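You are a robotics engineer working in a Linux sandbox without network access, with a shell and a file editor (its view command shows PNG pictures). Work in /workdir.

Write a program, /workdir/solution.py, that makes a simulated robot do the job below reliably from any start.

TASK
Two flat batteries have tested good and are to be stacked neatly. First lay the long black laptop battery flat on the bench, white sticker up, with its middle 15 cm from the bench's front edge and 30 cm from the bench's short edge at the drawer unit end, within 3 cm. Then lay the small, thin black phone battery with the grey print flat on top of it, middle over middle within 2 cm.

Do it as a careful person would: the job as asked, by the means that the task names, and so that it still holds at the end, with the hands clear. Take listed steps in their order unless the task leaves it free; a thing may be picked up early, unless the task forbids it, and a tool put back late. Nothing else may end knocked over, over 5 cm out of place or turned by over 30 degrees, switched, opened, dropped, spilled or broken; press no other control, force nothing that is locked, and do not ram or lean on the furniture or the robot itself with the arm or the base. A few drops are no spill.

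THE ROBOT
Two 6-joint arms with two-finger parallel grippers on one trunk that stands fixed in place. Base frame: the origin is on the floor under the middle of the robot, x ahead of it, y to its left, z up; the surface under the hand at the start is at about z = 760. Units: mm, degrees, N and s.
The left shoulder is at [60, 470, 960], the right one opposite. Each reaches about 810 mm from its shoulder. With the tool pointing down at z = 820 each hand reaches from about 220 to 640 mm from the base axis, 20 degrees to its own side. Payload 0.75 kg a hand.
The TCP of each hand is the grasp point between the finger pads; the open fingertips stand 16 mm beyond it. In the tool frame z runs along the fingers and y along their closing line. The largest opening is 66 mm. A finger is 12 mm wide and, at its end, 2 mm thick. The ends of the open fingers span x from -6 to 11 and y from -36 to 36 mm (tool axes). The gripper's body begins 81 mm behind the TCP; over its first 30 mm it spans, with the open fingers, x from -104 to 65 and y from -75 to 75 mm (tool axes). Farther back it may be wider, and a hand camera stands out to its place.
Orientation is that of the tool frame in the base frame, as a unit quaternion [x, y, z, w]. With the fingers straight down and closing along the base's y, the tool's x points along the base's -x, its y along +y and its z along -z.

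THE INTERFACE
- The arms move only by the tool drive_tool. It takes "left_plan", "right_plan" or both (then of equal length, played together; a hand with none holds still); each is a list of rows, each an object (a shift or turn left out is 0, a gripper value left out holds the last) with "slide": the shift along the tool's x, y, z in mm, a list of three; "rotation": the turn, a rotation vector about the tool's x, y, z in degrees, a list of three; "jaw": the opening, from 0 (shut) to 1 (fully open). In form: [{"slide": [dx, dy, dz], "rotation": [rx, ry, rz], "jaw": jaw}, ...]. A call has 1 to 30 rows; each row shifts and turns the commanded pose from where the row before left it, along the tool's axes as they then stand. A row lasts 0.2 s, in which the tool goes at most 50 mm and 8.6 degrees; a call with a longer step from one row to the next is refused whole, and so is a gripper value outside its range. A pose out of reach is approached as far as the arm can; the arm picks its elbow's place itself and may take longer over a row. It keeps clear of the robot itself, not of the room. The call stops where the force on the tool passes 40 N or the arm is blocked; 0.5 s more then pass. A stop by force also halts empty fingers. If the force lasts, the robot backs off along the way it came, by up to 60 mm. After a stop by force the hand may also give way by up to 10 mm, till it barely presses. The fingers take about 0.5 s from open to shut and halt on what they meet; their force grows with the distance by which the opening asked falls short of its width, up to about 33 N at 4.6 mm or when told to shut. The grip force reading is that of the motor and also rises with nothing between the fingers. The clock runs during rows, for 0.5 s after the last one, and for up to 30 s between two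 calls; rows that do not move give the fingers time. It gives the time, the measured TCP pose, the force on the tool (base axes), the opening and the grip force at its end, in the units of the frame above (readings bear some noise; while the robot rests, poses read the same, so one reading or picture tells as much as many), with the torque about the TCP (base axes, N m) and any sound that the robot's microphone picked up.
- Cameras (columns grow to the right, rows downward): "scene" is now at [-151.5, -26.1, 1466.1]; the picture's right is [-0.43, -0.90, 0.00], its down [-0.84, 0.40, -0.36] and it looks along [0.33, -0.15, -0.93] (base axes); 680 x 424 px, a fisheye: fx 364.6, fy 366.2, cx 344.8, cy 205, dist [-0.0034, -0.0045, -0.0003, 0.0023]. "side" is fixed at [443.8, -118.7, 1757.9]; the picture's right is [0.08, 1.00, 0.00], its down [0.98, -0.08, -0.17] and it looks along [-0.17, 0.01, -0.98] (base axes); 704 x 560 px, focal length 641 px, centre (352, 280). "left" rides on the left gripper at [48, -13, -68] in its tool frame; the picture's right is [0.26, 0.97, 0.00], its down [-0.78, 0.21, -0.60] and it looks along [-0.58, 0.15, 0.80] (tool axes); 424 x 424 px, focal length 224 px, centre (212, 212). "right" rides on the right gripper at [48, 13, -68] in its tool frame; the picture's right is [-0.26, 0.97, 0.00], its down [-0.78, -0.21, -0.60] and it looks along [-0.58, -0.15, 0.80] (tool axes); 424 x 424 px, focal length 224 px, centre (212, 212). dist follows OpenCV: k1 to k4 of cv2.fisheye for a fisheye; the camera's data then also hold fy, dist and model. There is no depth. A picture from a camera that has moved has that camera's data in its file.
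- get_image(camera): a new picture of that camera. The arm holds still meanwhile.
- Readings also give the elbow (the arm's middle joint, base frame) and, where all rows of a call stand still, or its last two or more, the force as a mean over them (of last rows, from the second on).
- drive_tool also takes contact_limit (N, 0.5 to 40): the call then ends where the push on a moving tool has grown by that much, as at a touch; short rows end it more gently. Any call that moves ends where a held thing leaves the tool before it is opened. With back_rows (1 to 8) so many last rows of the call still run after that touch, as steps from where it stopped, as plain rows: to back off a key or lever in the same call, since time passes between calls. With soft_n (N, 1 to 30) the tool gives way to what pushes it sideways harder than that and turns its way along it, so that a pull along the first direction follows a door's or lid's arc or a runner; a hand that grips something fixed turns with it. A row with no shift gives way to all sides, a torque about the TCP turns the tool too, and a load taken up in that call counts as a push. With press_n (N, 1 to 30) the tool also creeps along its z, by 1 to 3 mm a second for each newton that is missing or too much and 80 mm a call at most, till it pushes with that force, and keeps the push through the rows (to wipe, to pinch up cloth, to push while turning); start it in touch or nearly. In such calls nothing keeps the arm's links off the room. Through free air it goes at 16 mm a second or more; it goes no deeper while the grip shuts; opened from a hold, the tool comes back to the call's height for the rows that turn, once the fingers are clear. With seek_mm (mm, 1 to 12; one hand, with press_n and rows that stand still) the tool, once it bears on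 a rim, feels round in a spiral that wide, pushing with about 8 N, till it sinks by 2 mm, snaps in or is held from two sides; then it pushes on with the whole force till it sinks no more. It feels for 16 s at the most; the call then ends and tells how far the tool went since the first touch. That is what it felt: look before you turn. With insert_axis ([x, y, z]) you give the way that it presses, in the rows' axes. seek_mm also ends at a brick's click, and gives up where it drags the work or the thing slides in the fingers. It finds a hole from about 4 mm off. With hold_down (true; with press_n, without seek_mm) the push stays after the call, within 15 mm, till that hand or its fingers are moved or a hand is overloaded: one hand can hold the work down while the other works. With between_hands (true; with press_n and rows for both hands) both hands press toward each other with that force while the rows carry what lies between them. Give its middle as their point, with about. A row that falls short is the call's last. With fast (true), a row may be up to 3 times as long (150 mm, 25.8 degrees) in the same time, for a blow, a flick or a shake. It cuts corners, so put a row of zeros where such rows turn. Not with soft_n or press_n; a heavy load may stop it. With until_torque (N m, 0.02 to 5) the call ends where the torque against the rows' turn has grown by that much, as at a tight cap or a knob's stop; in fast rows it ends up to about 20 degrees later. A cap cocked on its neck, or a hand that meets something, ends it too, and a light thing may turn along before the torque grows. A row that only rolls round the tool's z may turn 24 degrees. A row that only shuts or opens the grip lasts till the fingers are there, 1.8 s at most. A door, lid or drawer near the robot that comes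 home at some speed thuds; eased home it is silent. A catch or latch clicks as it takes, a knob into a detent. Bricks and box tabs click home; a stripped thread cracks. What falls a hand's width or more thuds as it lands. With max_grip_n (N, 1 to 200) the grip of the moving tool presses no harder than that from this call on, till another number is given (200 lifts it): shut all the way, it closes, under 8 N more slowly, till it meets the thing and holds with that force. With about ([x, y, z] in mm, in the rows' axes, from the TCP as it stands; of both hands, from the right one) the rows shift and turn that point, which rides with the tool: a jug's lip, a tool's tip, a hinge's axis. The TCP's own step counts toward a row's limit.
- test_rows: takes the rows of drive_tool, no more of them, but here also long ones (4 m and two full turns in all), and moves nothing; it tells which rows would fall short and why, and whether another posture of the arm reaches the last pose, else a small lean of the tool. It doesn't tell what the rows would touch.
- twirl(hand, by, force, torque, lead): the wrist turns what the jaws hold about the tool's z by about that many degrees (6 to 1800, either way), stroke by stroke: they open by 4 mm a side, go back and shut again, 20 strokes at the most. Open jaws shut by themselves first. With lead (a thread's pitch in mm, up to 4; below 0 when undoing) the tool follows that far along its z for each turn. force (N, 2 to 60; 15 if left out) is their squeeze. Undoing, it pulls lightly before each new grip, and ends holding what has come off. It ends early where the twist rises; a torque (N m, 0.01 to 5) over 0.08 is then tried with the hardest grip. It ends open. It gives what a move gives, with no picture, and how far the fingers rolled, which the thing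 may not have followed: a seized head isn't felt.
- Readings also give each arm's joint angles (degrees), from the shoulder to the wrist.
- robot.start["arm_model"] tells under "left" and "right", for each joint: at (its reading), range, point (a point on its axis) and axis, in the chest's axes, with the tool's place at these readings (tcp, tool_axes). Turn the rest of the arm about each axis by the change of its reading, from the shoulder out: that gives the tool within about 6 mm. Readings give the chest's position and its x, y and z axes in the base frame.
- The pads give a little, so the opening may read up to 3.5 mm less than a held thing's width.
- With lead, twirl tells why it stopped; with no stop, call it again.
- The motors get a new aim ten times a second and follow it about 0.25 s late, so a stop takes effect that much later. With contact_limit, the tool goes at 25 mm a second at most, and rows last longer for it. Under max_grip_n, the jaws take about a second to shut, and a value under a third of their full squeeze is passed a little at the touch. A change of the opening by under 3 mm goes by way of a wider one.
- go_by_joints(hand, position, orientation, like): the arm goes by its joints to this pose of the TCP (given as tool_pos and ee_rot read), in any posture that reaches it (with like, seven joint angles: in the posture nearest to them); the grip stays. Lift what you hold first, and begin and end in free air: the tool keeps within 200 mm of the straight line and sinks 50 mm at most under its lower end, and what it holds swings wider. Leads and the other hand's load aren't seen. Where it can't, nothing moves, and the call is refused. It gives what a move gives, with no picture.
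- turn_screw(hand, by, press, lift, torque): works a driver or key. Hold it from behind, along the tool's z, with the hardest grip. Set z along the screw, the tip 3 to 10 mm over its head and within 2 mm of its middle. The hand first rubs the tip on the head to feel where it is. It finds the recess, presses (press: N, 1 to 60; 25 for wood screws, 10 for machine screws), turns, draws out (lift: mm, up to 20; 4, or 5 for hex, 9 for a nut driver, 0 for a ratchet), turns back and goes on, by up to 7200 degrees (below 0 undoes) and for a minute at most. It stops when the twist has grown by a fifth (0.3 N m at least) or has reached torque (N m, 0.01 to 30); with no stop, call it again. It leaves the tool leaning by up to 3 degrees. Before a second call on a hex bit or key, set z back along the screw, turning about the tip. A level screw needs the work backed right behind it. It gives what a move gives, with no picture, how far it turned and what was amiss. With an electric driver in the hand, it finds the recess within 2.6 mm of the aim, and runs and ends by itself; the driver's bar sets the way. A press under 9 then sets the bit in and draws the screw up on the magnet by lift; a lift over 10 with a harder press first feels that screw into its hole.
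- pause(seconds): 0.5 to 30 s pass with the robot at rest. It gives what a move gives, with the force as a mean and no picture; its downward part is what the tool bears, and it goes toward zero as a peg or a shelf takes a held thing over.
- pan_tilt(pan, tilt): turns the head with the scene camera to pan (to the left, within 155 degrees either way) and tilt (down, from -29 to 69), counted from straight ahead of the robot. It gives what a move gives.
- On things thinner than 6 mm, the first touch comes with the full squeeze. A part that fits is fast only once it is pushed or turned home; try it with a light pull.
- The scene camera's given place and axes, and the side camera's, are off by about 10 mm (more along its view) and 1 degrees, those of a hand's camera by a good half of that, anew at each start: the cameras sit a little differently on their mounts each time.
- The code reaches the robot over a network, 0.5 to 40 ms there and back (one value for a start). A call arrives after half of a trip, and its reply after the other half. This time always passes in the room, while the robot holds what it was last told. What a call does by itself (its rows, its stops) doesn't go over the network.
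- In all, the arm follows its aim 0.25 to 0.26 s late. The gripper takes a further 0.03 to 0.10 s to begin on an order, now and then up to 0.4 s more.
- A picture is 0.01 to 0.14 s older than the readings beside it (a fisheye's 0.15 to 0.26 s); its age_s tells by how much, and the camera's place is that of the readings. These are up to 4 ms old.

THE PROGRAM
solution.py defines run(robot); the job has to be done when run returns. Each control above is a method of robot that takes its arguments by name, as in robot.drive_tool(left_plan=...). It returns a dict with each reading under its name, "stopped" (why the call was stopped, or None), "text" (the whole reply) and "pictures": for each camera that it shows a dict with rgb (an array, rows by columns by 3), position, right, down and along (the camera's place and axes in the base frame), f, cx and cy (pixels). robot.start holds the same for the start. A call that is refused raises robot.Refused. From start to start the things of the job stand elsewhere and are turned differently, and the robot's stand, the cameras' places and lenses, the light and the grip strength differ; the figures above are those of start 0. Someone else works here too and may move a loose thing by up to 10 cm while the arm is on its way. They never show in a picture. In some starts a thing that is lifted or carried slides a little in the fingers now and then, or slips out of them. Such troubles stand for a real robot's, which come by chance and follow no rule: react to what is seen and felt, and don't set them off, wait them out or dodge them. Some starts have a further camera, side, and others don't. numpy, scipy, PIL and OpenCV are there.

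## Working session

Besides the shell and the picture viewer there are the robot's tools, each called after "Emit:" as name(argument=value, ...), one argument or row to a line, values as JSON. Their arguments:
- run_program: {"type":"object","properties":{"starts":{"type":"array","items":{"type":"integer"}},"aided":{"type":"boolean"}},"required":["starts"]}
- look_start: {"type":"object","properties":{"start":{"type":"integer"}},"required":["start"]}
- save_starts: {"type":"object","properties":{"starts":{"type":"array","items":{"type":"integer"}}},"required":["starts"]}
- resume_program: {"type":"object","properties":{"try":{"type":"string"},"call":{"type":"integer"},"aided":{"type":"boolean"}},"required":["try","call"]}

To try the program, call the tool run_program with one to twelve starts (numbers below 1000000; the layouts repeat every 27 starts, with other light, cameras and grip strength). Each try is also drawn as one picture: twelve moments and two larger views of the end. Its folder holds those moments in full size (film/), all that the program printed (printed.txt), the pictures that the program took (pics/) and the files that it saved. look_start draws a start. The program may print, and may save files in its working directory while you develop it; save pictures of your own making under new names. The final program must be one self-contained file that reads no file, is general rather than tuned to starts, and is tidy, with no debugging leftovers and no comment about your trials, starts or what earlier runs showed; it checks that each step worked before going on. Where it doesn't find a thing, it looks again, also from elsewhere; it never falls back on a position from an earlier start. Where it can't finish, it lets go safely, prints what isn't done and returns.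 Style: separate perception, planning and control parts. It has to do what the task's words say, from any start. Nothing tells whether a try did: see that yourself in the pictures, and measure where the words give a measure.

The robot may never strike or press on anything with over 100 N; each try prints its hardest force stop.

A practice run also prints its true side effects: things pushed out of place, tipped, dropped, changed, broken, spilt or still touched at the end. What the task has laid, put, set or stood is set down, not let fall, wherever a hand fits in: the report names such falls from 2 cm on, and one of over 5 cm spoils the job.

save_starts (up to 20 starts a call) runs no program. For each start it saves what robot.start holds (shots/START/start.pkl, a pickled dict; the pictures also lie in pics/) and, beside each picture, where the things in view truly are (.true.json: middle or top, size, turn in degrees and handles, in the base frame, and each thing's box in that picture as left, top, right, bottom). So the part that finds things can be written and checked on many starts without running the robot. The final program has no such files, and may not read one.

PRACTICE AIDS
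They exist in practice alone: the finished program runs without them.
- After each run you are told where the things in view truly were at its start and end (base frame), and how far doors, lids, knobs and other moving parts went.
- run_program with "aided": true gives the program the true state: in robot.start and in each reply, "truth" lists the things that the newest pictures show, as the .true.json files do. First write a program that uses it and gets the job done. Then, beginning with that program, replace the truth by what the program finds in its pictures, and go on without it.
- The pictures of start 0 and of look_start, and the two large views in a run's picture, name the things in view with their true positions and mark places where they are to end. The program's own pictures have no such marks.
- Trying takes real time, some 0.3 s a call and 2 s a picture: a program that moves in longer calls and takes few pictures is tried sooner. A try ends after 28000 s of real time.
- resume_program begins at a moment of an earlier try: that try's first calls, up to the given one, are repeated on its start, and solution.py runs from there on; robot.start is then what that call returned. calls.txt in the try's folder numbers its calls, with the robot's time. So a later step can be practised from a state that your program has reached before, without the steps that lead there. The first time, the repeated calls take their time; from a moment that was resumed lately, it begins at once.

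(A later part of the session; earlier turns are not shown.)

Emit:
run_program(
  starts=[4000,4001,4002,4003,4004,4005,4006,4007,4008,4009,4010,4011],
)

```text
start 4000: the program ran to its end; ended at 197 s after 126 calls; force stops 0; side effects: none; picture: runs/026_start4000/film.png
truly, at the start (base frame, mm): laptop battery middle [557.0, -171.0, 768.0], turned -135.0 degrees; bench end top [537.0, -99.0, 760.0], turned -135.0 degrees; phone battery middle [629.0, 99.0, 762.0], turned 76.0 degrees; print key middle [514.0, -429.0, 831.0], slid to -0.0 (shut 0.0, open 2.0); label printer middle [561.0, -436.0, 802.0], turned -135.0 degrees; second network plug middle [677.0, 16.0, 765.0], turned -135.0 degrees; first network plug middle [705.0, 45.0, 765.0], turned -135.0 degrees; red test probe middle [675.0, -201.0, 765.0], turned -138.0 degrees; black test probe middle [690.0, -223.0, 765.0], turned -138.0 degrees; blue patch lead middle [707.0, -38.0, 763.0]; computer power button middle [667.0, -434.0, 796.0], slid to -0.0 (shut 0.0, open 2.0)
truly, at the end (base frame, mm): laptop battery middle [514.0, -54.0, 768.0], turned -136.0 degrees; bench end top [537.0, -99.0, 760.0], turned -135.0 degrees; phone battery middle [515.0, -60.0, 778.0], turned 47.0 degrees; print key middle [514.0, -429.0, 831.0], slid to -0.0 (shut 0.0, open 2.0)
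truly, parts that move: print key slides from 0 (shut) to 2 (open) mm: -0 at the start, -0 to -0 on the way, -0 at the end; computer power button slides from 0 (shut) to 2 (open) mm: -0 at the start, -0 to -0 on the way, -0 at the end; meter dial turns from -60 (shut) to 60 (open) degrees: -60 at the start, -60 to -60 on the way, -60 at the end; top drawer slides from 0 (shut) to 400 (open) mm: 0 at the start, 0 to 0 on the way, 0 at the end; second network plug latch slides from 0 (shut) to 1 (open) mm: -0 at the start, -0 to -0 on the way, -0 at the end; cable test key slides from 0 (shut) to 2 (open) mm: -0 at the start, -0 to -0 on the way, -0 at the end; first network plug latch slides from 0 (shut) to 1 (open) mm: -0 at the start, -0 to -0 on the way, -0 at the end
Done: the laptop battery lies 153 mm from the front edge and 293 mm from the short edge, with the phone battery 5 mm off its middle.

start 4001: the program ran to its end; ended at 415 s after 287 calls; force stops 0; side effects: none; picture: runs/026_start4001/film.png
truly, at the start (base frame, mm): laptop battery middle [500.0, -203.0, 768.0], turned -90.0 degrees; bench end top [400.0, -140.0, 760.0], turned -90.0 degrees; phone battery middle [316.0, 91.0, 762.0], turned -119.0 degrees; first network plug middle [417.0, 80.0, 765.0], turned -90.0 degrees; second network plug middle [417.0, 40.0, 765.0], turned -90.0 degrees; blue patch lead middle [477.0, 23.0, 763.0]; blue memory bundle middle [506.0, 161.0, 785.0], turned -114.0 degrees; green memory bundle middle [520.0, 185.0, 770.0], turned -126.0 degrees; clear memory tray middle [522.0, 183.0, 768.0], turned -126.0 degrees; cable test key middle [562.0, 156.0, 785.0], slid to -0.0 (shut 0.0, open 2.0); print key middle [617.0, -390.0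, 831.0], slid to -0.0 (shut 0.0, open 2.0); red test lead middle [588.0, 104.0, 788.0]; meter dial middle [604.0, 38.0, 800.0], turned to -60.0 degrees (shut -60.0, open 60.0); black banana plug middle [596.0, -7.0, 795.0], turned -166.0 degrees; computer mouse middle [499.0, 272.0, 774.0], turned -102.0 degrees; multimeter middle [602.0, 44.0, 778.0], turned -166.0 degrees
truly, at the end (base frame, mm): laptop battery middle [364.0, -120.0, 768.0], turned -91.0 degrees; bench end top [400.0, -140.0, 760.0], turned -90.0 degrees; phone battery middle [365.0, -121.0, 778.0], turned -90.0 degrees; monitor panel middle [747.0, 407.0, 950.0], turned to -0.0 degrees (shut 0.0, open 15.0)
truly, parts that move: cable test key slides from 0 (shut) to 2 (open) mm: -0 at the start, -0 to -0 on the way, -0 at the end; print key slides from 0 (shut) to 2 (open) mm: -0 at the start, -0 to -0 on the way, -0 at the end; meter dial turns from -60 (shut) to 60 (open) degrees: -60 at the start, -60 to -60 on the way, -60 at the end; monitor panel turns from 0 (shut) to 15 (open) degrees: -0 at the start, -0 to -0 on the way, -0 at the end; computer power button slides from 0 (shut) to 2 (open) mm: -0 at the start, -0 to -0 on the way, -0 at the end; mouse main button slides from 0 (shut) to 1 (open) mm: -0 at the start, -0 to -0 on the way, -0 at the end; second network plug latch slides from 0 (shut) to 1 (open) mm: -0 at the start, -0 to -0 on the way, -0 at the end; first network plug latch slides from 0 (shut) to 1 (open) mm: -0 at the start, -0 to -0 on the way, -0 at the end
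Setback: the laptop battery was not where it had been seen.
Setback: the phone battery slipped out of the fingers.
Setback: the laptop battery slipped out of the fingers.
Setback: the laptop battery slipped out of the fingers.
Done: the laptop battery lies 162 mm from the front edge and 297 mm from the short edge, with the phone battery 1 mm off its middle.

start 4002: the program ran to its end; ended at 182 s after 119 calls; force stops 0; side effects: none; picture: runs/026_start4002/film.png
truly, at the start (base frame, mm): laptop battery middle [478.0, -204.0, 768.0], turned -90.0 degrees; bench end top [400.0, -140.0, 760.0], turned -90.0 degrees; phone battery middle [294.0, 72.0, 762.0], turned 113.0 degrees; first network plug latch middle [409.0, 80.0, 770.0], slid to -0.0 (shut 0.0, open 1.0); second network plug latch middle [409.0, 40.0, 770.0], slid to -0.0 (shut 0.0, open 1.0); first network plug middle [417.0, 80.0, 765.0], turned -90.0 degrees; second network plug middle [417.0, 40.0, 765.0], turned -90.0 degrees; blue patch lead middle [477.0, 23.0, 763.0]; blue memory bundle middle [506.0, 162.0, 785.0], turned -114.0 degrees; cable test key middle [562.0, 156.0, 785.0], slid to -0.0 (shut 0.0, open 2.0); green memory bundle middle [520.0, 185.0, 770.0], turned -126.0 degrees; red test lead middle [587.0, 104.0, 788.0]; meter dial middle [604.0, 38.0, 800.0], turned to -60.0 degrees (shut -60.0, open 60.0); clear memory tray middle [522.0, 183.0, 768.0], turned -126.0 degrees; black banana plug middle [596.0, -7.0, 795.0], turned -166.0 degrees; multimeter middle [602.0, 44.0, 778.0], turned -166.0 degrees
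truly, at the end (base frame, mm): laptop battery middle [354.0, -117.0, 768.0], turned -88.0 degrees; bench end top [400.0, -140.0, 760.0], turned -90.0 degrees; phone battery middle [355.0, -118.0, 778.0], turned 92.0 degrees; monitor panel middle [746.0, 407.0, 950.0], turned to -0.0 degrees (shut 0.0, open 15.0); ashtray collar middle [670.0, 439.0, 847.0], turned -102.0 degrees; print key middle [617.0, -390.0, 831.0], slid to -0.0 (shut 0.0, open 2.0)
truly, parts that move: first network plug latch slides from 0 (shut) to 1 (open) mm: -0 at the start, -0 to -0 on the way, -0 at the end; second network plug latch slides from 0 (shut) to 1 (open) mm: -0 at the start, -0 to -0 on the way, -0 at the end; cable test key slides from 0 (shut) to 2 (open) mm: -0 at the start, -0 to -0 on the way, -0 at the end; meter dial turns from -60 (shut) to 60 (open) degrees: -60 at the start, -60 to -60 on the way, -60 at the end; print key slides from 0 (shut) to 2 (open) mm: -0 at the start, -0 to -0 on the way, -0 at the end; monitor panel turns from 0 (shut) to 15 (open) degrees: -0 at the start, -0 to -0 on the way, -0 at the end; computer power button slides from 0 (shut) to 2 (open) mm: -0 at the start, -0 to -0 on the way, -0 at the end; mouse main button slides from 0 (shut) to 1 (open) mm: -0 at the start, -0 to -0 on the way, -0 at the end
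Done: the laptop battery lies 155 mm from the front edge and 300 mm from the short edge, with the phone battery 1 mm off its middle.

start 4003: the program ran to its end; ended at 375 s after 221 calls; force stops 0; side effects: none; picture: runs/026_start4003/film.png
truly, at the start (base frame, mm): laptop battery middle [566.0, -184.0, 768.0], turned -135.0 degrees; bench end top [537.0, -99.0, 760.0], turned -135.0 degrees; phone battery middle [614.0, 123.0, 762.0], turned -30.0 degrees; print key middle [514.0, -429.0, 831.0], slid to -0.0 (shut 0.0, open 2.0); label printer middle [561.0, -436.0, 802.0], turned -135.0 degrees; red test probe middle [675.0, -201.0, 765.0], turned -138.0 degrees; second network plug middle [677.0, 16.0, 765.0], turned -135.0 degrees; black test probe middle [690.0, -223.0, 765.0], turned -138.0 degrees; computer power button middle [667.0, -434.0, 796.0], slid to -0.0 (shut 0.0, open 2.0); first network plug middle [705.0, 45.0, 765.0], turned -135.0 degrees
truly, at the end (base frame, mm): laptop battery middle [517.0, -47.0, 768.0], turned -133.0 degrees; bench end top [537.0, -99.0, 760.0], turned -135.0 degrees; phone battery middle [517.0, -53.0, 778.0], turned -43.0 degrees; print key middle [514.0, -429.0, 831.0], slid to -0.0 (shut 0.0, open 2.0)
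truly, parts that move: print key slides from 0 (shut) to 2 (open) mm: -0 at the start, -0 to -0 on the way, -0 at the end; computer power button slides from 0 (shut) to 2 (open) mm: -0 at the start, -0 to -0 on the way, -0 at the end; meter dial turns from -60 (shut) to 60 (open) degrees: -60 at the start, -60 to -60 on the way, -60 at the end; top drawer slides from 0 (shut) to 400 (open) mm: 0 at the start, 0 to 0 on the way, 0 at the end; second network plug latch slides from 0 (shut) to 1 (open) mm: -0 at the start, -0 to -0 on the way, -0 at the end; cable test key slides from 0 (shut) to 2 (open) mm: -0 at the start, -0 to -0 on the way, -0 at the end; mouse main button slides from 0 (shut) to 1 (open) mm: -0 at the start, -0 to -0 on the way, -0 at the end
Setback: the laptop battery was not where it had been seen.
Done: the laptop battery lies 148 mm from the front edge and 300 mm from the short edge, with the phone battery 6 mm off its middle.

start 4004: the program ran to its end; ended at 233 s after 145 calls; force stops 1, the hardest at 40 N; side effects: none; picture: runs/026_start4004/film.png
truly, at the start (base frame, mm): laptop battery middle [545.0, -194.0, 768.0], turned -135.0 degrees; bench end top [537.0, -99.0, 760.0], turned -135.0 degrees; phone battery middle [632.0, 132.0, 762.0], turned -4.0 degrees; print key middle [514.0, -429.0, 831.0], slid to -0.0 (shut 0.0, open 2.0); label printer middle [561.0, -436.0, 802.0], turned -135.0 degrees; red test probe middle [675.0, -201.0, 765.0], turned -138.0 degrees; black test probe middle [690.0, -223.0, 765.0], turned -138.0 degrees; computer power button middle [667.0, -434.0, 796.0], slid to -0.0 (shut 0.0, open 2.0); black test lead middle [752.0, -203.0, 774.0]; blue patch lead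 middle [707.0, -38.0, 763.0]; black banana plug middle [771.0, -144.0, 795.0], turned 149.0 degrees; second network plug middle [677.0, 16.0, 765.0], turned -135.0 degrees; red banana plug middle [801.0, -162.0, 795.0], turned 149.0 degrees; usb stick middle [752.0, -433.0, 832.0], turned -135.0 degrees; first network plug middle [705.0, 45.0, 765.0], turned -135.0 degrees; meter dial middle [808.0, -117.0, 800.0], turned to -60.0 degrees (shut -60.0, open 60.0)
truly, at the end (base frame, mm): laptop battery middle [514.0, -52.0, 768.0], turned -136.0 degrees; bench end top [537.0, -99.0, 760.0], turned -135.0 degrees; phone battery middle [516.0, -55.0, 778.0], turned -44.0 degrees; print key middle [514.0, -429.0, 831.0], slid to -0.0 (shut 0.0, open 2.0)
truly, parts that move: print key slides from 0 (shut) to 2 (open) mm: -0 at the start, -0 to -0 on the way, -0 at the end; computer power button slides from 0 (shut) to 2 (open) mm: -0 at the start, -0 to -0 on the way, -0 at the end; meter dial turns from -60 (shut) to 60 (open) degrees: -60 at the start, -60 to -60 on the way, -60 at the end; top drawer slides from 0 (shut) to 400 (open) mm: 0 at the start, 0 to 0 on the way, 0 at the end; cable test key slides from 0 (shut) to 2 (open) mm: -0 at the start, -0 to -0 on the way, -0 at the end; mouse main button slides from 0 (shut) to 1 (open) mm: -0 at the start, -0 to -0 on the way, -0 at the end; second network plug latch slides from 0 (shut) to 1 (open) mm: -0 at the start, -0 to -0 on the way, -0 at the end
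Setback: the laptop battery was not where it had been seen.
Done: the laptop battery lies 148 mm from the front edge and 292 mm from the short edge, with the phone battery 5 mm off its middle.

start 4005: the program ran to its end; ended at 202 s after 131 calls; force stops 0; side effects: none; picture: runs/026_start4005/film.png
truly, at the start (base frame, mm): laptop battery middle [573.0, -201.0, 768.0], turned -135.0 degrees; bench end top [537.0, -99.0, 760.0], turned -135.0 degrees; phone battery middle [639.0, 112.0, 762.0], turned 166.0 degrees; print key middle [514.0, -429.0, 831.0], slid to -0.0 (shut 0.0, open 2.0); label printer middle [561.0, -436.0, 802.0], turned -135.0 degrees; red test probe middle [675.0, -201.0, 765.0], turned -138.0 degrees; computer power button middle [667.0, -434.0, 796.0], slid to -0.0 (shut 0.0, open 2.0); black test probe middle [690.0, -223.0, 765.0], turned -138.0 degrees; second network plug middle [677.0, 16.0, 765.0], turned -135.0 degrees; first network plug middle [705.0, 45.0, 765.0], turned -135.0 degrees; black test lead middle [752.0, -203.0, 774.0]; usb stick middle [752.0, -433.0, 832.0], turned -135.0 degrees; black banana plug middle [771.0, -144.0, 795.0], turned 149.0 degrees; blue patch lead middle [707.0, -38.0, 763.0]; mini computer middle [764.0, -445.0, 789.0], turned -135.0 degrees; white tablet cable usb plug middle [809.0, -230.0, 764.0], turned -120.0 degrees
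truly, at the end (base frame, mm): laptop battery middle [511.0, -51.0, 768.0], turned -141.0 degrees; bench end top [537.0, -99.0, 760.0], turned -135.0 degrees; phone battery middle [511.0, -54.0, 778.0], turned 130.0 degrees; print key middle [514.0, -429.0, 831.0], slid to -0.0 (shut 0.0, open 2.0)
truly, parts that move: print key slides from 0 (shut) to 2 (open) mm: -0 at the start, -0 to -0 on the way, -0 at the end; computer power button slides from 0 (shut) to 2 (open) mm: -0 at the start, -0 to -0 on the way, -0 at the end; meter dial turns from -60 (shut) to 60 (open) degrees: -60 at the start, -60 to -60 on the way, -60 at the end; top drawer slides from 0 (shut) to 400 (open) mm: 0 at the start, 0 to 0 on the way, 0 at the end; cable test key slides from 0 (shut) to 2 (open) mm: -0 at the start, -0 to -0 on the way, -0 at the end; second network plug latch slides from 0 (shut) to 1 (open) mm: -0 at the start, -0 to -0 on the way, -0 at the end; mouse main button slides from 0 (shut) to 1 (open) mm: -0 at the start, -0 to -0 on the way, -0 at the end; first network plug latch slides from 0 (shut) to 1 (open) mm: -0 at the start, -0 to -0 on the way, -0 at the end
Done: the laptop battery lies 145 mm from the front edge and 293 mm from the short edge, with the phone battery 3 mm off its middle.

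start 4006: the program ran to its end; ended at 233 s after 153 calls; force stops 0; side effects: none; picture: runs/026_start4006/film.png
truly, at the start (base frame, mm): laptop battery middle [482.0, -198.0, 768.0], turned -90.0 degrees; bench end top [400.0, -140.0, 760.0], turned -90.0 degrees; phone battery middle [320.0, 55.0, 762.0], turned -11.0 degrees; first network plug latch middle [409.0, 80.0, 770.0], slid to -0.0 (shut 0.0, open 1.0); second network plug middle [417.0, 40.0, 765.0], turned -90.0 degrees; first network plug middle [417.0, 80.0, 765.0], turned -90.0 degrees; blue patch lead middle [477.0, 23.0, 763.0]; blue memory bundle middle [506.0, 161.0, 785.0], turned -114.0 degrees; meter dial middle [604.0, 38.0, 800.0], turned to -60.0 degrees (shut -60.0, open 60.0); black banana plug middle [596.0, -7.0, 795.0], turned -166.0 degrees; red test lead middle [588.0, 104.0, 788.0]; cable test key middle [562.0, 156.0, 785.0], slid to -0.0 (shut 0.0, open 2.0); green memory bundle middle [520.0, 185.0, 770.0], turned -126.0 degrees; multimeter middle [602.0, 44.0, 778.0], turned -166.0 degrees; clear memory tray middle [522.0, 183.0, 768.0], turned -126.0 degrees; red banana plug middle [631.0, 2.0, 795.0], turned -166.0 degrees
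truly, at the end (base frame, mm): laptop battery middle [352.0, -125.0, 768.0], turned -89.0 degrees; bench end top [400.0, -140.0, 760.0], turned -90.0 degrees; phone battery middle [352.0, -127.0, 778.0], turned 91.0 degrees; monitor panel middle [747.0, 407.0, 950.0], turned to -0.0 degrees (shut 0.0, open 15.0)
truly, parts that move: first network plug latch slides from 0 (shut) to 1 (open) mm: -0 at the start, -0 to -0 on the way, -0 at the end; meter dial turns from -60 (shut) to 60 (open) degrees: -60 at the start, -60 to -60 on the way, -60 at the end; cable test key slides from 0 (shut) to 2 (open) mm: -0 at the start, -0 to -0 on the way, -0 at the end; print key slides from 0 (shut) to 2 (open) mm: -0 at the start, -0 to -0 on the way, -0 at the end; computer power button slides from 0 (shut) to 2 (open) mm: -0 at the start, -0 to -0 on the way, -0 at the end; monitor panel turns from 0 (shut) to 15 (open) degrees: -0 at the start, -0 to -0 on the way, -0 at the end
Setback: the laptop battery slipped out of the fingers.
Done: the laptop battery lies 152 mm from the front edge and 292 mm from the short edge, with the phone battery 0 mm off its middle.

start 4007: the program ran to its end; ended at 207 s after 119 calls; force stops 0; side effects: none; picture: runs/026_start4007/film.png
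truly, at the start (base frame, mm): laptop battery middle [485.0, -108.0, 768.0], turned -90.0 degrees; bench end top [400.0, -40.0, 760.0], turned -90.0 degrees; phone battery middle [289.0, 189.0, 762.0], turned 100.0 degrees; second network plug middle [417.0, 140.0, 765.0], turned -90.0 degrees; first network plug middle [417.0, 180.0, 765.0], turned -90.0 degrees; blue patch lead middle [477.0, 123.0, 763.0]; blue memory bundle middle [506.0, 262.0, 785.0], turned -114.0 degrees; green memory bundle middle [520.0, 285.0, 770.0], turned -126.0 degrees; red test probe middle [569.0, -15.0, 765.0], turned -93.0 degrees; cable test key middle [562.0, 256.0, 785.0], slid to -0.0 (shut 0.0, open 2.0); black banana plug middle [596.0, 93.0, 795.0], turned -166.0 degrees; clear memory tray middle [522.0, 283.0, 768.0], turned -126.0 degrees; meter dial middle [604.0, 138.0, 800.0], turned to -60.0 degrees (shut -60.0, open 60.0); red test lead middle [587.0, 204.0, 788.0]; black test probe middle [595.0, -20.0, 765.0], turned -93.0 degrees; multimeter middle [602.0, 144.0, 778.0], turned -166.0 degrees
truly, at the end (base frame, mm): laptop battery middle [354.0, -12.0, 768.0], turned -91.0 degrees; bench end top [400.0, -40.0, 760.0], turned -90.0 degrees; phone battery middle [356.0, -15.0, 778.0], turned 89.0 degrees; monitor panel middle [746.0, 507.0, 950.0], turned to -0.0 degrees (shut 0.0, open 15.0)
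truly, parts that move: cable test key slides from 0 (shut) to 2 (open) mm: -0 at the start, -0 to -0 on the way, -0 at the end; meter dial turns from -60 (shut) to 60 (open) degrees: -60 at the start, -60 to -60 on the way, -60 at the end; print key slides from 0 (shut) to 2 (open) mm: -0 at the start, -0 to -0 on the way, -0 at the end; monitor panel turns from 0 (shut) to 15 (open) degrees: -0 at the start, -0 to -0 on the way, -0 at the end; computer power button slides from 0 (shut) to 2 (open) mm: -0 at the start, -0 to -0 on the way, -0 at the end; mouse main button slides from 0 (shut) to 1 (open) mm: -0 at the start, -0 to -0 on the way, -0 at the end; mouse menu button slides from 0 (shut) to 1 (open) mm: -0 at the start, -0 to -0 on the way, -0 at the end; first network plug latch slides from 0 (shut) to 1 (open) mm: -0 at the start, -0 to -0 on the way, -0 at the end
Done: the laptop battery lies 153 mm from the front edge and 305 mm from the short edge, with the phone battery 3 mm off its middle.

start 4008: the program ran to its end; ended at 332 s after 189 calls; force stops 0; side effects: none; picture: runs/026_start4008/film.png
truly, at the start (base frame, mm): laptop battery middle [477.0, -106.0, 768.0], turned -90.0 degrees; bench end top [400.0, -40.0, 760.0], turned -90.0 degrees; phone battery middle [283.0, 178.0, 762.0], turned 38.0 degrees; first network plug middle [417.0, 180.0, 765.0], turned -90.0 degrees; second network plug middle [417.0, 140.0, 765.0], turned -90.0 degrees; blue memory bundle middle [506.0, 261.0, 785.0], turned -114.0 degrees; blue patch lead middle [477.0, 123.0, 763.0]; green memory bundle middle [520.0, 285.0, 770.0], turned -126.0 degrees; cable test key middle [562.0, 256.0, 785.0], slid to -0.0 (shut 0.0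, open 2.0); clear memory tray middle [523.0, 283.0, 768.0], turned -126.0 degrees; red test lead middle [588.0, 204.0, 788.0]; meter dial middle [604.0, 138.0, 800.0], turned to -60.0 degrees (shut -60.0, open 60.0); black banana plug middle [596.0, 93.0, 795.0], turned -166.0 degrees; multimeter middle [602.0, 144.0, 778.0], turned -166.0 degrees; cable tester middle [586.0, 263.0, 772.0], turned -136.0 degrees; computer mouse middle [499.0, 372.0, 774.0], turned -102.0 degrees
truly, at the end (base frame, mm): laptop battery middle [357.0, -17.0, 768.0], turned -92.0 degrees; bench end top [400.0, -40.0, 760.0], turned -90.0 degrees; phone battery middle [357.0, -21.0, 778.0], turned 89.0 degrees; monitor panel middle [747.0, 507.0, 950.0], turned to -0.0 degrees (shut 0.0, open 15.0)
truly, parts that move: cable test key slides from 0 (shut) to 2 (open) mm: -0 at the start, -0 to -0 on the way, -0 at the end; meter dial turns from -60 (shut) to 60 (open) degrees: -60 at the start, -60 to -60 on the way, -60 at the end; print key slides from 0 (shut) to 2 (open) mm: -0 at the start, -0 to -0 on the way, -0 at the end; monitor panel turns from 0 (shut) to 15 (open) degrees: -0 at the start, -0 to -0 on the way, -0 at the end; computer power button slides from 0 (shut) to 2 (open) mm: -0 at the start, -0 to -0 on the way, -0 at the end; mouse main button slides from 0 (shut) to 1 (open) mm: -0 at the start, -0 to -0 on the way, -0 at the end; second network plug latch slides from 0 (shut) to 1 (open) mm: -0 at the start, -0 to -0 on the way, -0 at the end; mouse menu button slides from 0 (shut) to 1 (open) mm: -0 at the start, -0 to -0 on the way, -0 at the end
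Setback: the laptop battery has been moved.
Done: the laptop battery lies 152 mm from the front edge and 300 mm from the short edge, with the phone battery 2 mm off its middle.

start 4009: the program ran to its end; ended at 215 s after 129 calls; force stops 0; side effects: none; picture: runs/026_start4009/film.png
truly, at the start (base frame, mm): laptop battery middle [561.0, -188.0, 768.0], turned -135.0 degrees; bench end top [537.0, -99.0, 760.0], turned -135.0 degrees; phone battery middle [618.0, 139.0, 762.0], turned -111.0 degrees; print key middle [514.0, -429.0, 831.0], slid to -0.0 (shut 0.0, open 2.0); label printer middle [561.0, -436.0, 802.0], turned -135.0 degrees; second network plug middle [677.0, 16.0, 765.0], turned -135.0 degrees
truly, at the end (base frame, mm): laptop battery middle [520.0, -48.0, 768.0], turned -136.0 degrees; bench end top [537.0, -99.0, 760.0], turned -135.0 degrees; phone battery middle [522.0, -51.0, 778.0], turned -133.0 degrees; print key middle [514.0, -429.0, 831.0], slid to -0.0 (shut 0.0, open 2.0)
truly, parts that move: print key slides from 0 (shut) to 2 (open) mm: -0 at the start, -0 to -0 on the way, -0 at the end; computer power button slides from 0 (shut) to 2 (open) mm: -0 at the start, -0 to -0 on the way, -0 at the end; meter dial turns from -60 (shut) to 60 (open) degrees: -60 at the start, -60 to -60 on the way, -60 at the end; top drawer slides from 0 (shut) to 400 (open) mm: 0 at the start, 0 to 0 on the way, 0 at the end; cable test key slides from 0 (shut) to 2 (open) mm: -0 at the start, -0 to -0 on the way, -0 at the end; mouse main button slides from 0 (shut) to 1 (open) mm: -0 at the start, -0 to -0 on the way, -0 at the end; mouse menu button slides from 0 (shut) to 1 (open) mm: -0 at the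 start, -0 to -0 on the way, -0 at the end
Done: the laptop battery lies 150 mm from the front edge and 302 mm from the short edge, with the phone battery 4 mm off its middle.

start 4010: the program ran to its end; ended at 205 s after 128 calls; force stops 0; side effects: none; picture: runs/026_start4010/film.png
truly, at the start (base frame, mm): laptop battery middle [467.0, -88.0, 768.0], turned -90.0 degrees; bench end top [400.0, -40.0, 760.0], turned -90.0 degrees; phone battery middle [309.0, 180.0, 762.0], turned -131.0 degrees; first network plug middle [417.0, 180.0, 765.0], turned -90.0 degrees; second network plug middle [417.0, 140.0, 765.0], turned -90.0 degrees; blue memory bundle middle [506.0, 261.0, 785.0], turned -114.0 degrees; blue patch lead middle [477.0, 123.0, 763.0]; green memory bundle middle [520.0, 285.0, 770.0], turned -126.0 degrees; cable test key middle [562.0, 256.0, 785.0], slid to -0.0 (shut 0.0, open 2.0); clear memory tray middle [523.0, 283.0, 768.0], turned -126.0 degrees; red test lead middle [588.0, 204.0, 788.0]; meter dial middle [604.0, 138.0, 800.0], turned to -60.0 degrees (shut -60.0, open 60.0); black banana plug middle [596.0, 93.0, 795.0], turned -166.0 degrees; multimeter middle [602.0, 144.0, 778.0], turned -166.0 degrees; computer mouse middle [499.0, 372.0, 774.0], turned -102.0 degrees; cable tester middle [586.0, 263.0, 772.0], turned -136.0 degrees
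truly, at the end (base frame, mm): laptop battery middle [356.0, -18.0, 768.0], turned -92.0 degrees; bench end top [400.0, -40.0, 760.0], turned -90.0 degrees; phone battery middle [355.0, -20.0, 778.0], turned -92.0 degrees; monitor panel middle [747.0, 507.0, 950.0], turned to -0.0 degrees (shut 0.0, open 15.0)
truly, parts that move: cable test key slides from 0 (shut) to 2 (open) mm: -0 at the start, -0 to -0 on the way, -0 at the end; meter dial turns from -60 (shut) to 60 (open) degrees: -60 at the start, -60 to -60 on the way, -60 at the end; monitor panel turns from 0 (shut) to 15 (open) degrees: -0 at the start, -0 to -0 on the way, -0 at the end; print key slides from 0 (shut) to 2 (open) mm: -0 at the start, -0 to -0 on the way, -0 at the end; computer power button slides from 0 (shut) to 2 (open) mm: -0 at the start, -0 to -0 on the way, -0 at the end; mouse main button slides from 0 (shut) to 1 (open) mm: -0 at the start, -0 to -0 on the way, -0 at the end; first network plug latch slides from 0 (shut) to 1 (open) mm: -0 at the start, -0 to -0 on the way, -0 at the end; second network plug latch slides from 0 (shut) to 1 (open) mm: -0 at the start, -0 to -0 on the way, -0 at the end
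Done: the laptop battery lies 152 mm from the front edge and 300 mm from the short edge, with the phone battery 1 mm off its middle.

start 4011: the program ran to its end; ended at 279 s after 186 calls; force stops 0; side effects: none; picture: runs/026_start4011/film.png
truly, at the start (base frame, mm): laptop battery middle [483.0, -200.0, 768.0], turned -90.0 degrees; bench end top [400.0, -140.0, 760.0], turned -90.0 degrees; phone battery middle [292.0, 112.0, 762.0], turned -83.0 degrees; first network plug middle [417.0, 80.0, 765.0], turned -90.0 degrees; second network plug middle [417.0, 40.0, 765.0], turned -90.0 degrees; blue patch lead middle [477.0, 23.0, 763.0]; blue memory bundle middle [506.0, 161.0, 785.0], turned -114.0 degrees; red test probe middle [569.0, -115.0, 765.0], turned -93.0 degrees; black test probe middle [595.0, -120.0, 765.0], turned -93.0 degrees; green memory bundle middle [520.0, 185.0, 770.0], turned -126.0 degrees; cable test key middle [562.0, 156.0, 785.0], slid to -0.0 (shut 0.0, open 2.0); clear memory tray middle [522.0, 183.0, 768.0], turned -126.0 degrees; red test lead middle [588.0, 104.0, 788.0]; meter dial middle [604.0, 38.0, 800.0], turned to -60.0 degrees (shut -60.0, open 60.0); black banana plug middle [596.0, -7.0, 795.0], turned -166.0 degrees; print key middle [617.0, -390.0, 831.0], slid to -0.0 (shut 0.0, open 2.0)
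truly, at the end (base frame, mm): laptop battery middle [353.0, -116.0, 768.0], turned -88.0 degrees; bench end top [400.0, -140.0, 760.0], turned -90.0 degrees; phone battery middle [354.0, -118.0, 778.0], turned -89.0 degrees; monitor panel middle [747.0, 407.0, 950.0], turned to -0.0 degrees (shut 0.0, open 15.0); ashtray collar middle [670.0, 439.0, 847.0], turned -102.0 degrees
truly, parts that move: cable test key slides from 0 (shut) to 2 (open) mm: -0 at the start, -0 to -0 on the way, -0 at the end; meter dial turns from -60 (shut) to 60 (open) degrees: -60 at the start, -60 to -60 on the way, -60 at the end; print key slides from 0 (shut) to 2 (open) mm: -0 at the start, -0 to -0 on the way, -0 at the end; monitor panel turns from 0 (shut) to 15 (open) degrees: -0 at the start, -0 to -0 on the way, -0 at the end; computer power button slides from 0 (shut) to 2 (open) mm: -0 at the start, -0 to -0 on the way, -0 at the end; mouse main button slides from 0 (shut) to 1 (open) mm: -0 at the start, -0 to -0 on the way, -0 at the end; first network plug latch slides from 0 (shut) to 1 (open) mm: -0 at the start, -0 to -0 on the way, -0 at the end; pad enter key slides from 0 (shut) to 3 (open) mm: -0 at the start, -0 to -0 on the way, -0 at the end
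Setback: the laptop battery was not where it had been seen.
Done: the laptop battery lies 155 mm from the front edge and 302 mm from the short edge, with the phone battery 2 mm off its middle.
```

View /workdir/runs/026_start4001/film.png

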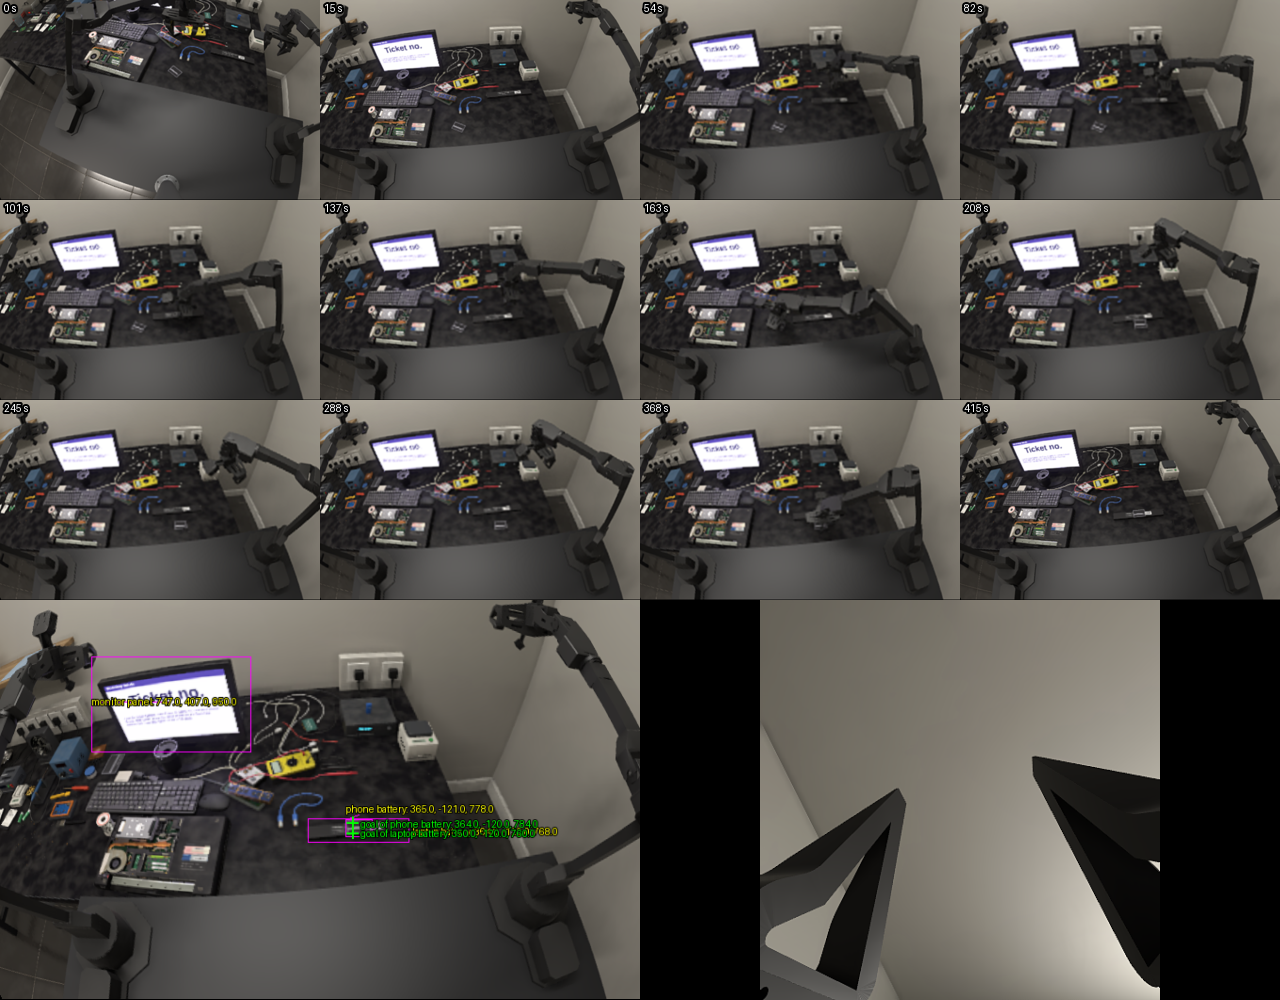

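```bash
cd /workdir; grep -n -i "stop\|force" runs/026_start4004/calls.txt | head; ls runs/026_start4004 runs/026_start4004/film; sed -n 20,75p runs/026_start4004/calls.txt | tr '\n' ';'
```

```text
runs/026_start4004:
calls.txt
film
film.png
pics
printed.txt
solution.py

runs/026_start4004/film:
00_0s.png
01_11s.png
02_43s.png
03_54s.png
04_85s.png
05_96s.png
06_114s.png
07_137s.png
08_163s.png
09_183s.png
10_215s.png
11_233s.png
20 28.1 s drive_tool;21 28.2 s get_image;22 42.9 s drive_tool;23 45.1 s drive_tool;24 46.2 s drive_tool;25 46.2 s get_image;26 48.3 s drive_tool;27 48.3 s get_image;28 51.0 s drive_tool;29 51.0 s get_image;30 54.4 s drive_tool;31 55.5 s drive_tool;32 57.0 s drive_tool;33 59.4 s drive_tool;34 59.4 s get_image;35 60.9 s drive_tool;36 61.0 s get_image;37 62.3 s drive_tool;38 62.3 s get_image;39 63.9 s drive_tool;40 63.9 s get_image;41 79.8 s drive_tool;42 81.9 s drive_tool;43 83.2 s drive_tool;44 83.3 s get_image;45 85.3 s drive_tool;46 85.3 s get_image;47 87.2 s drive_tool;48 87.2 s get_image;49 88.7 s drive_tool;50 88.7 s get_image;51 90.5 s drive_tool;52 90.5 s get_image;53 92.3 s drive_tool;54 93.6 s drive_tool;55 94.9 s drive_tool;56 96.5 s drive_tool;57 97.6 s drive_tool;58 99.2 s drive_tool;59 100.7 s drive_tool;60 102.2 s drive_tool;61 102.2 s get_image;62 103.5 s drive_tool;63 104.7 s drive_tool;64 105.8 s drive_tool;65 106.9 s drive_tool;66 108.1 s drive_tool;67 109.2 s drive_tool;68 111.2 s drive_tool;69 113.1 s drive_tool;70 114.2 s drive_tool;71 116.2 s drive_tool;72 118.7 s drive_tool;73 118.8 s get_image;74 120.3 s drive_tool;75 120.3 s get_image;
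```

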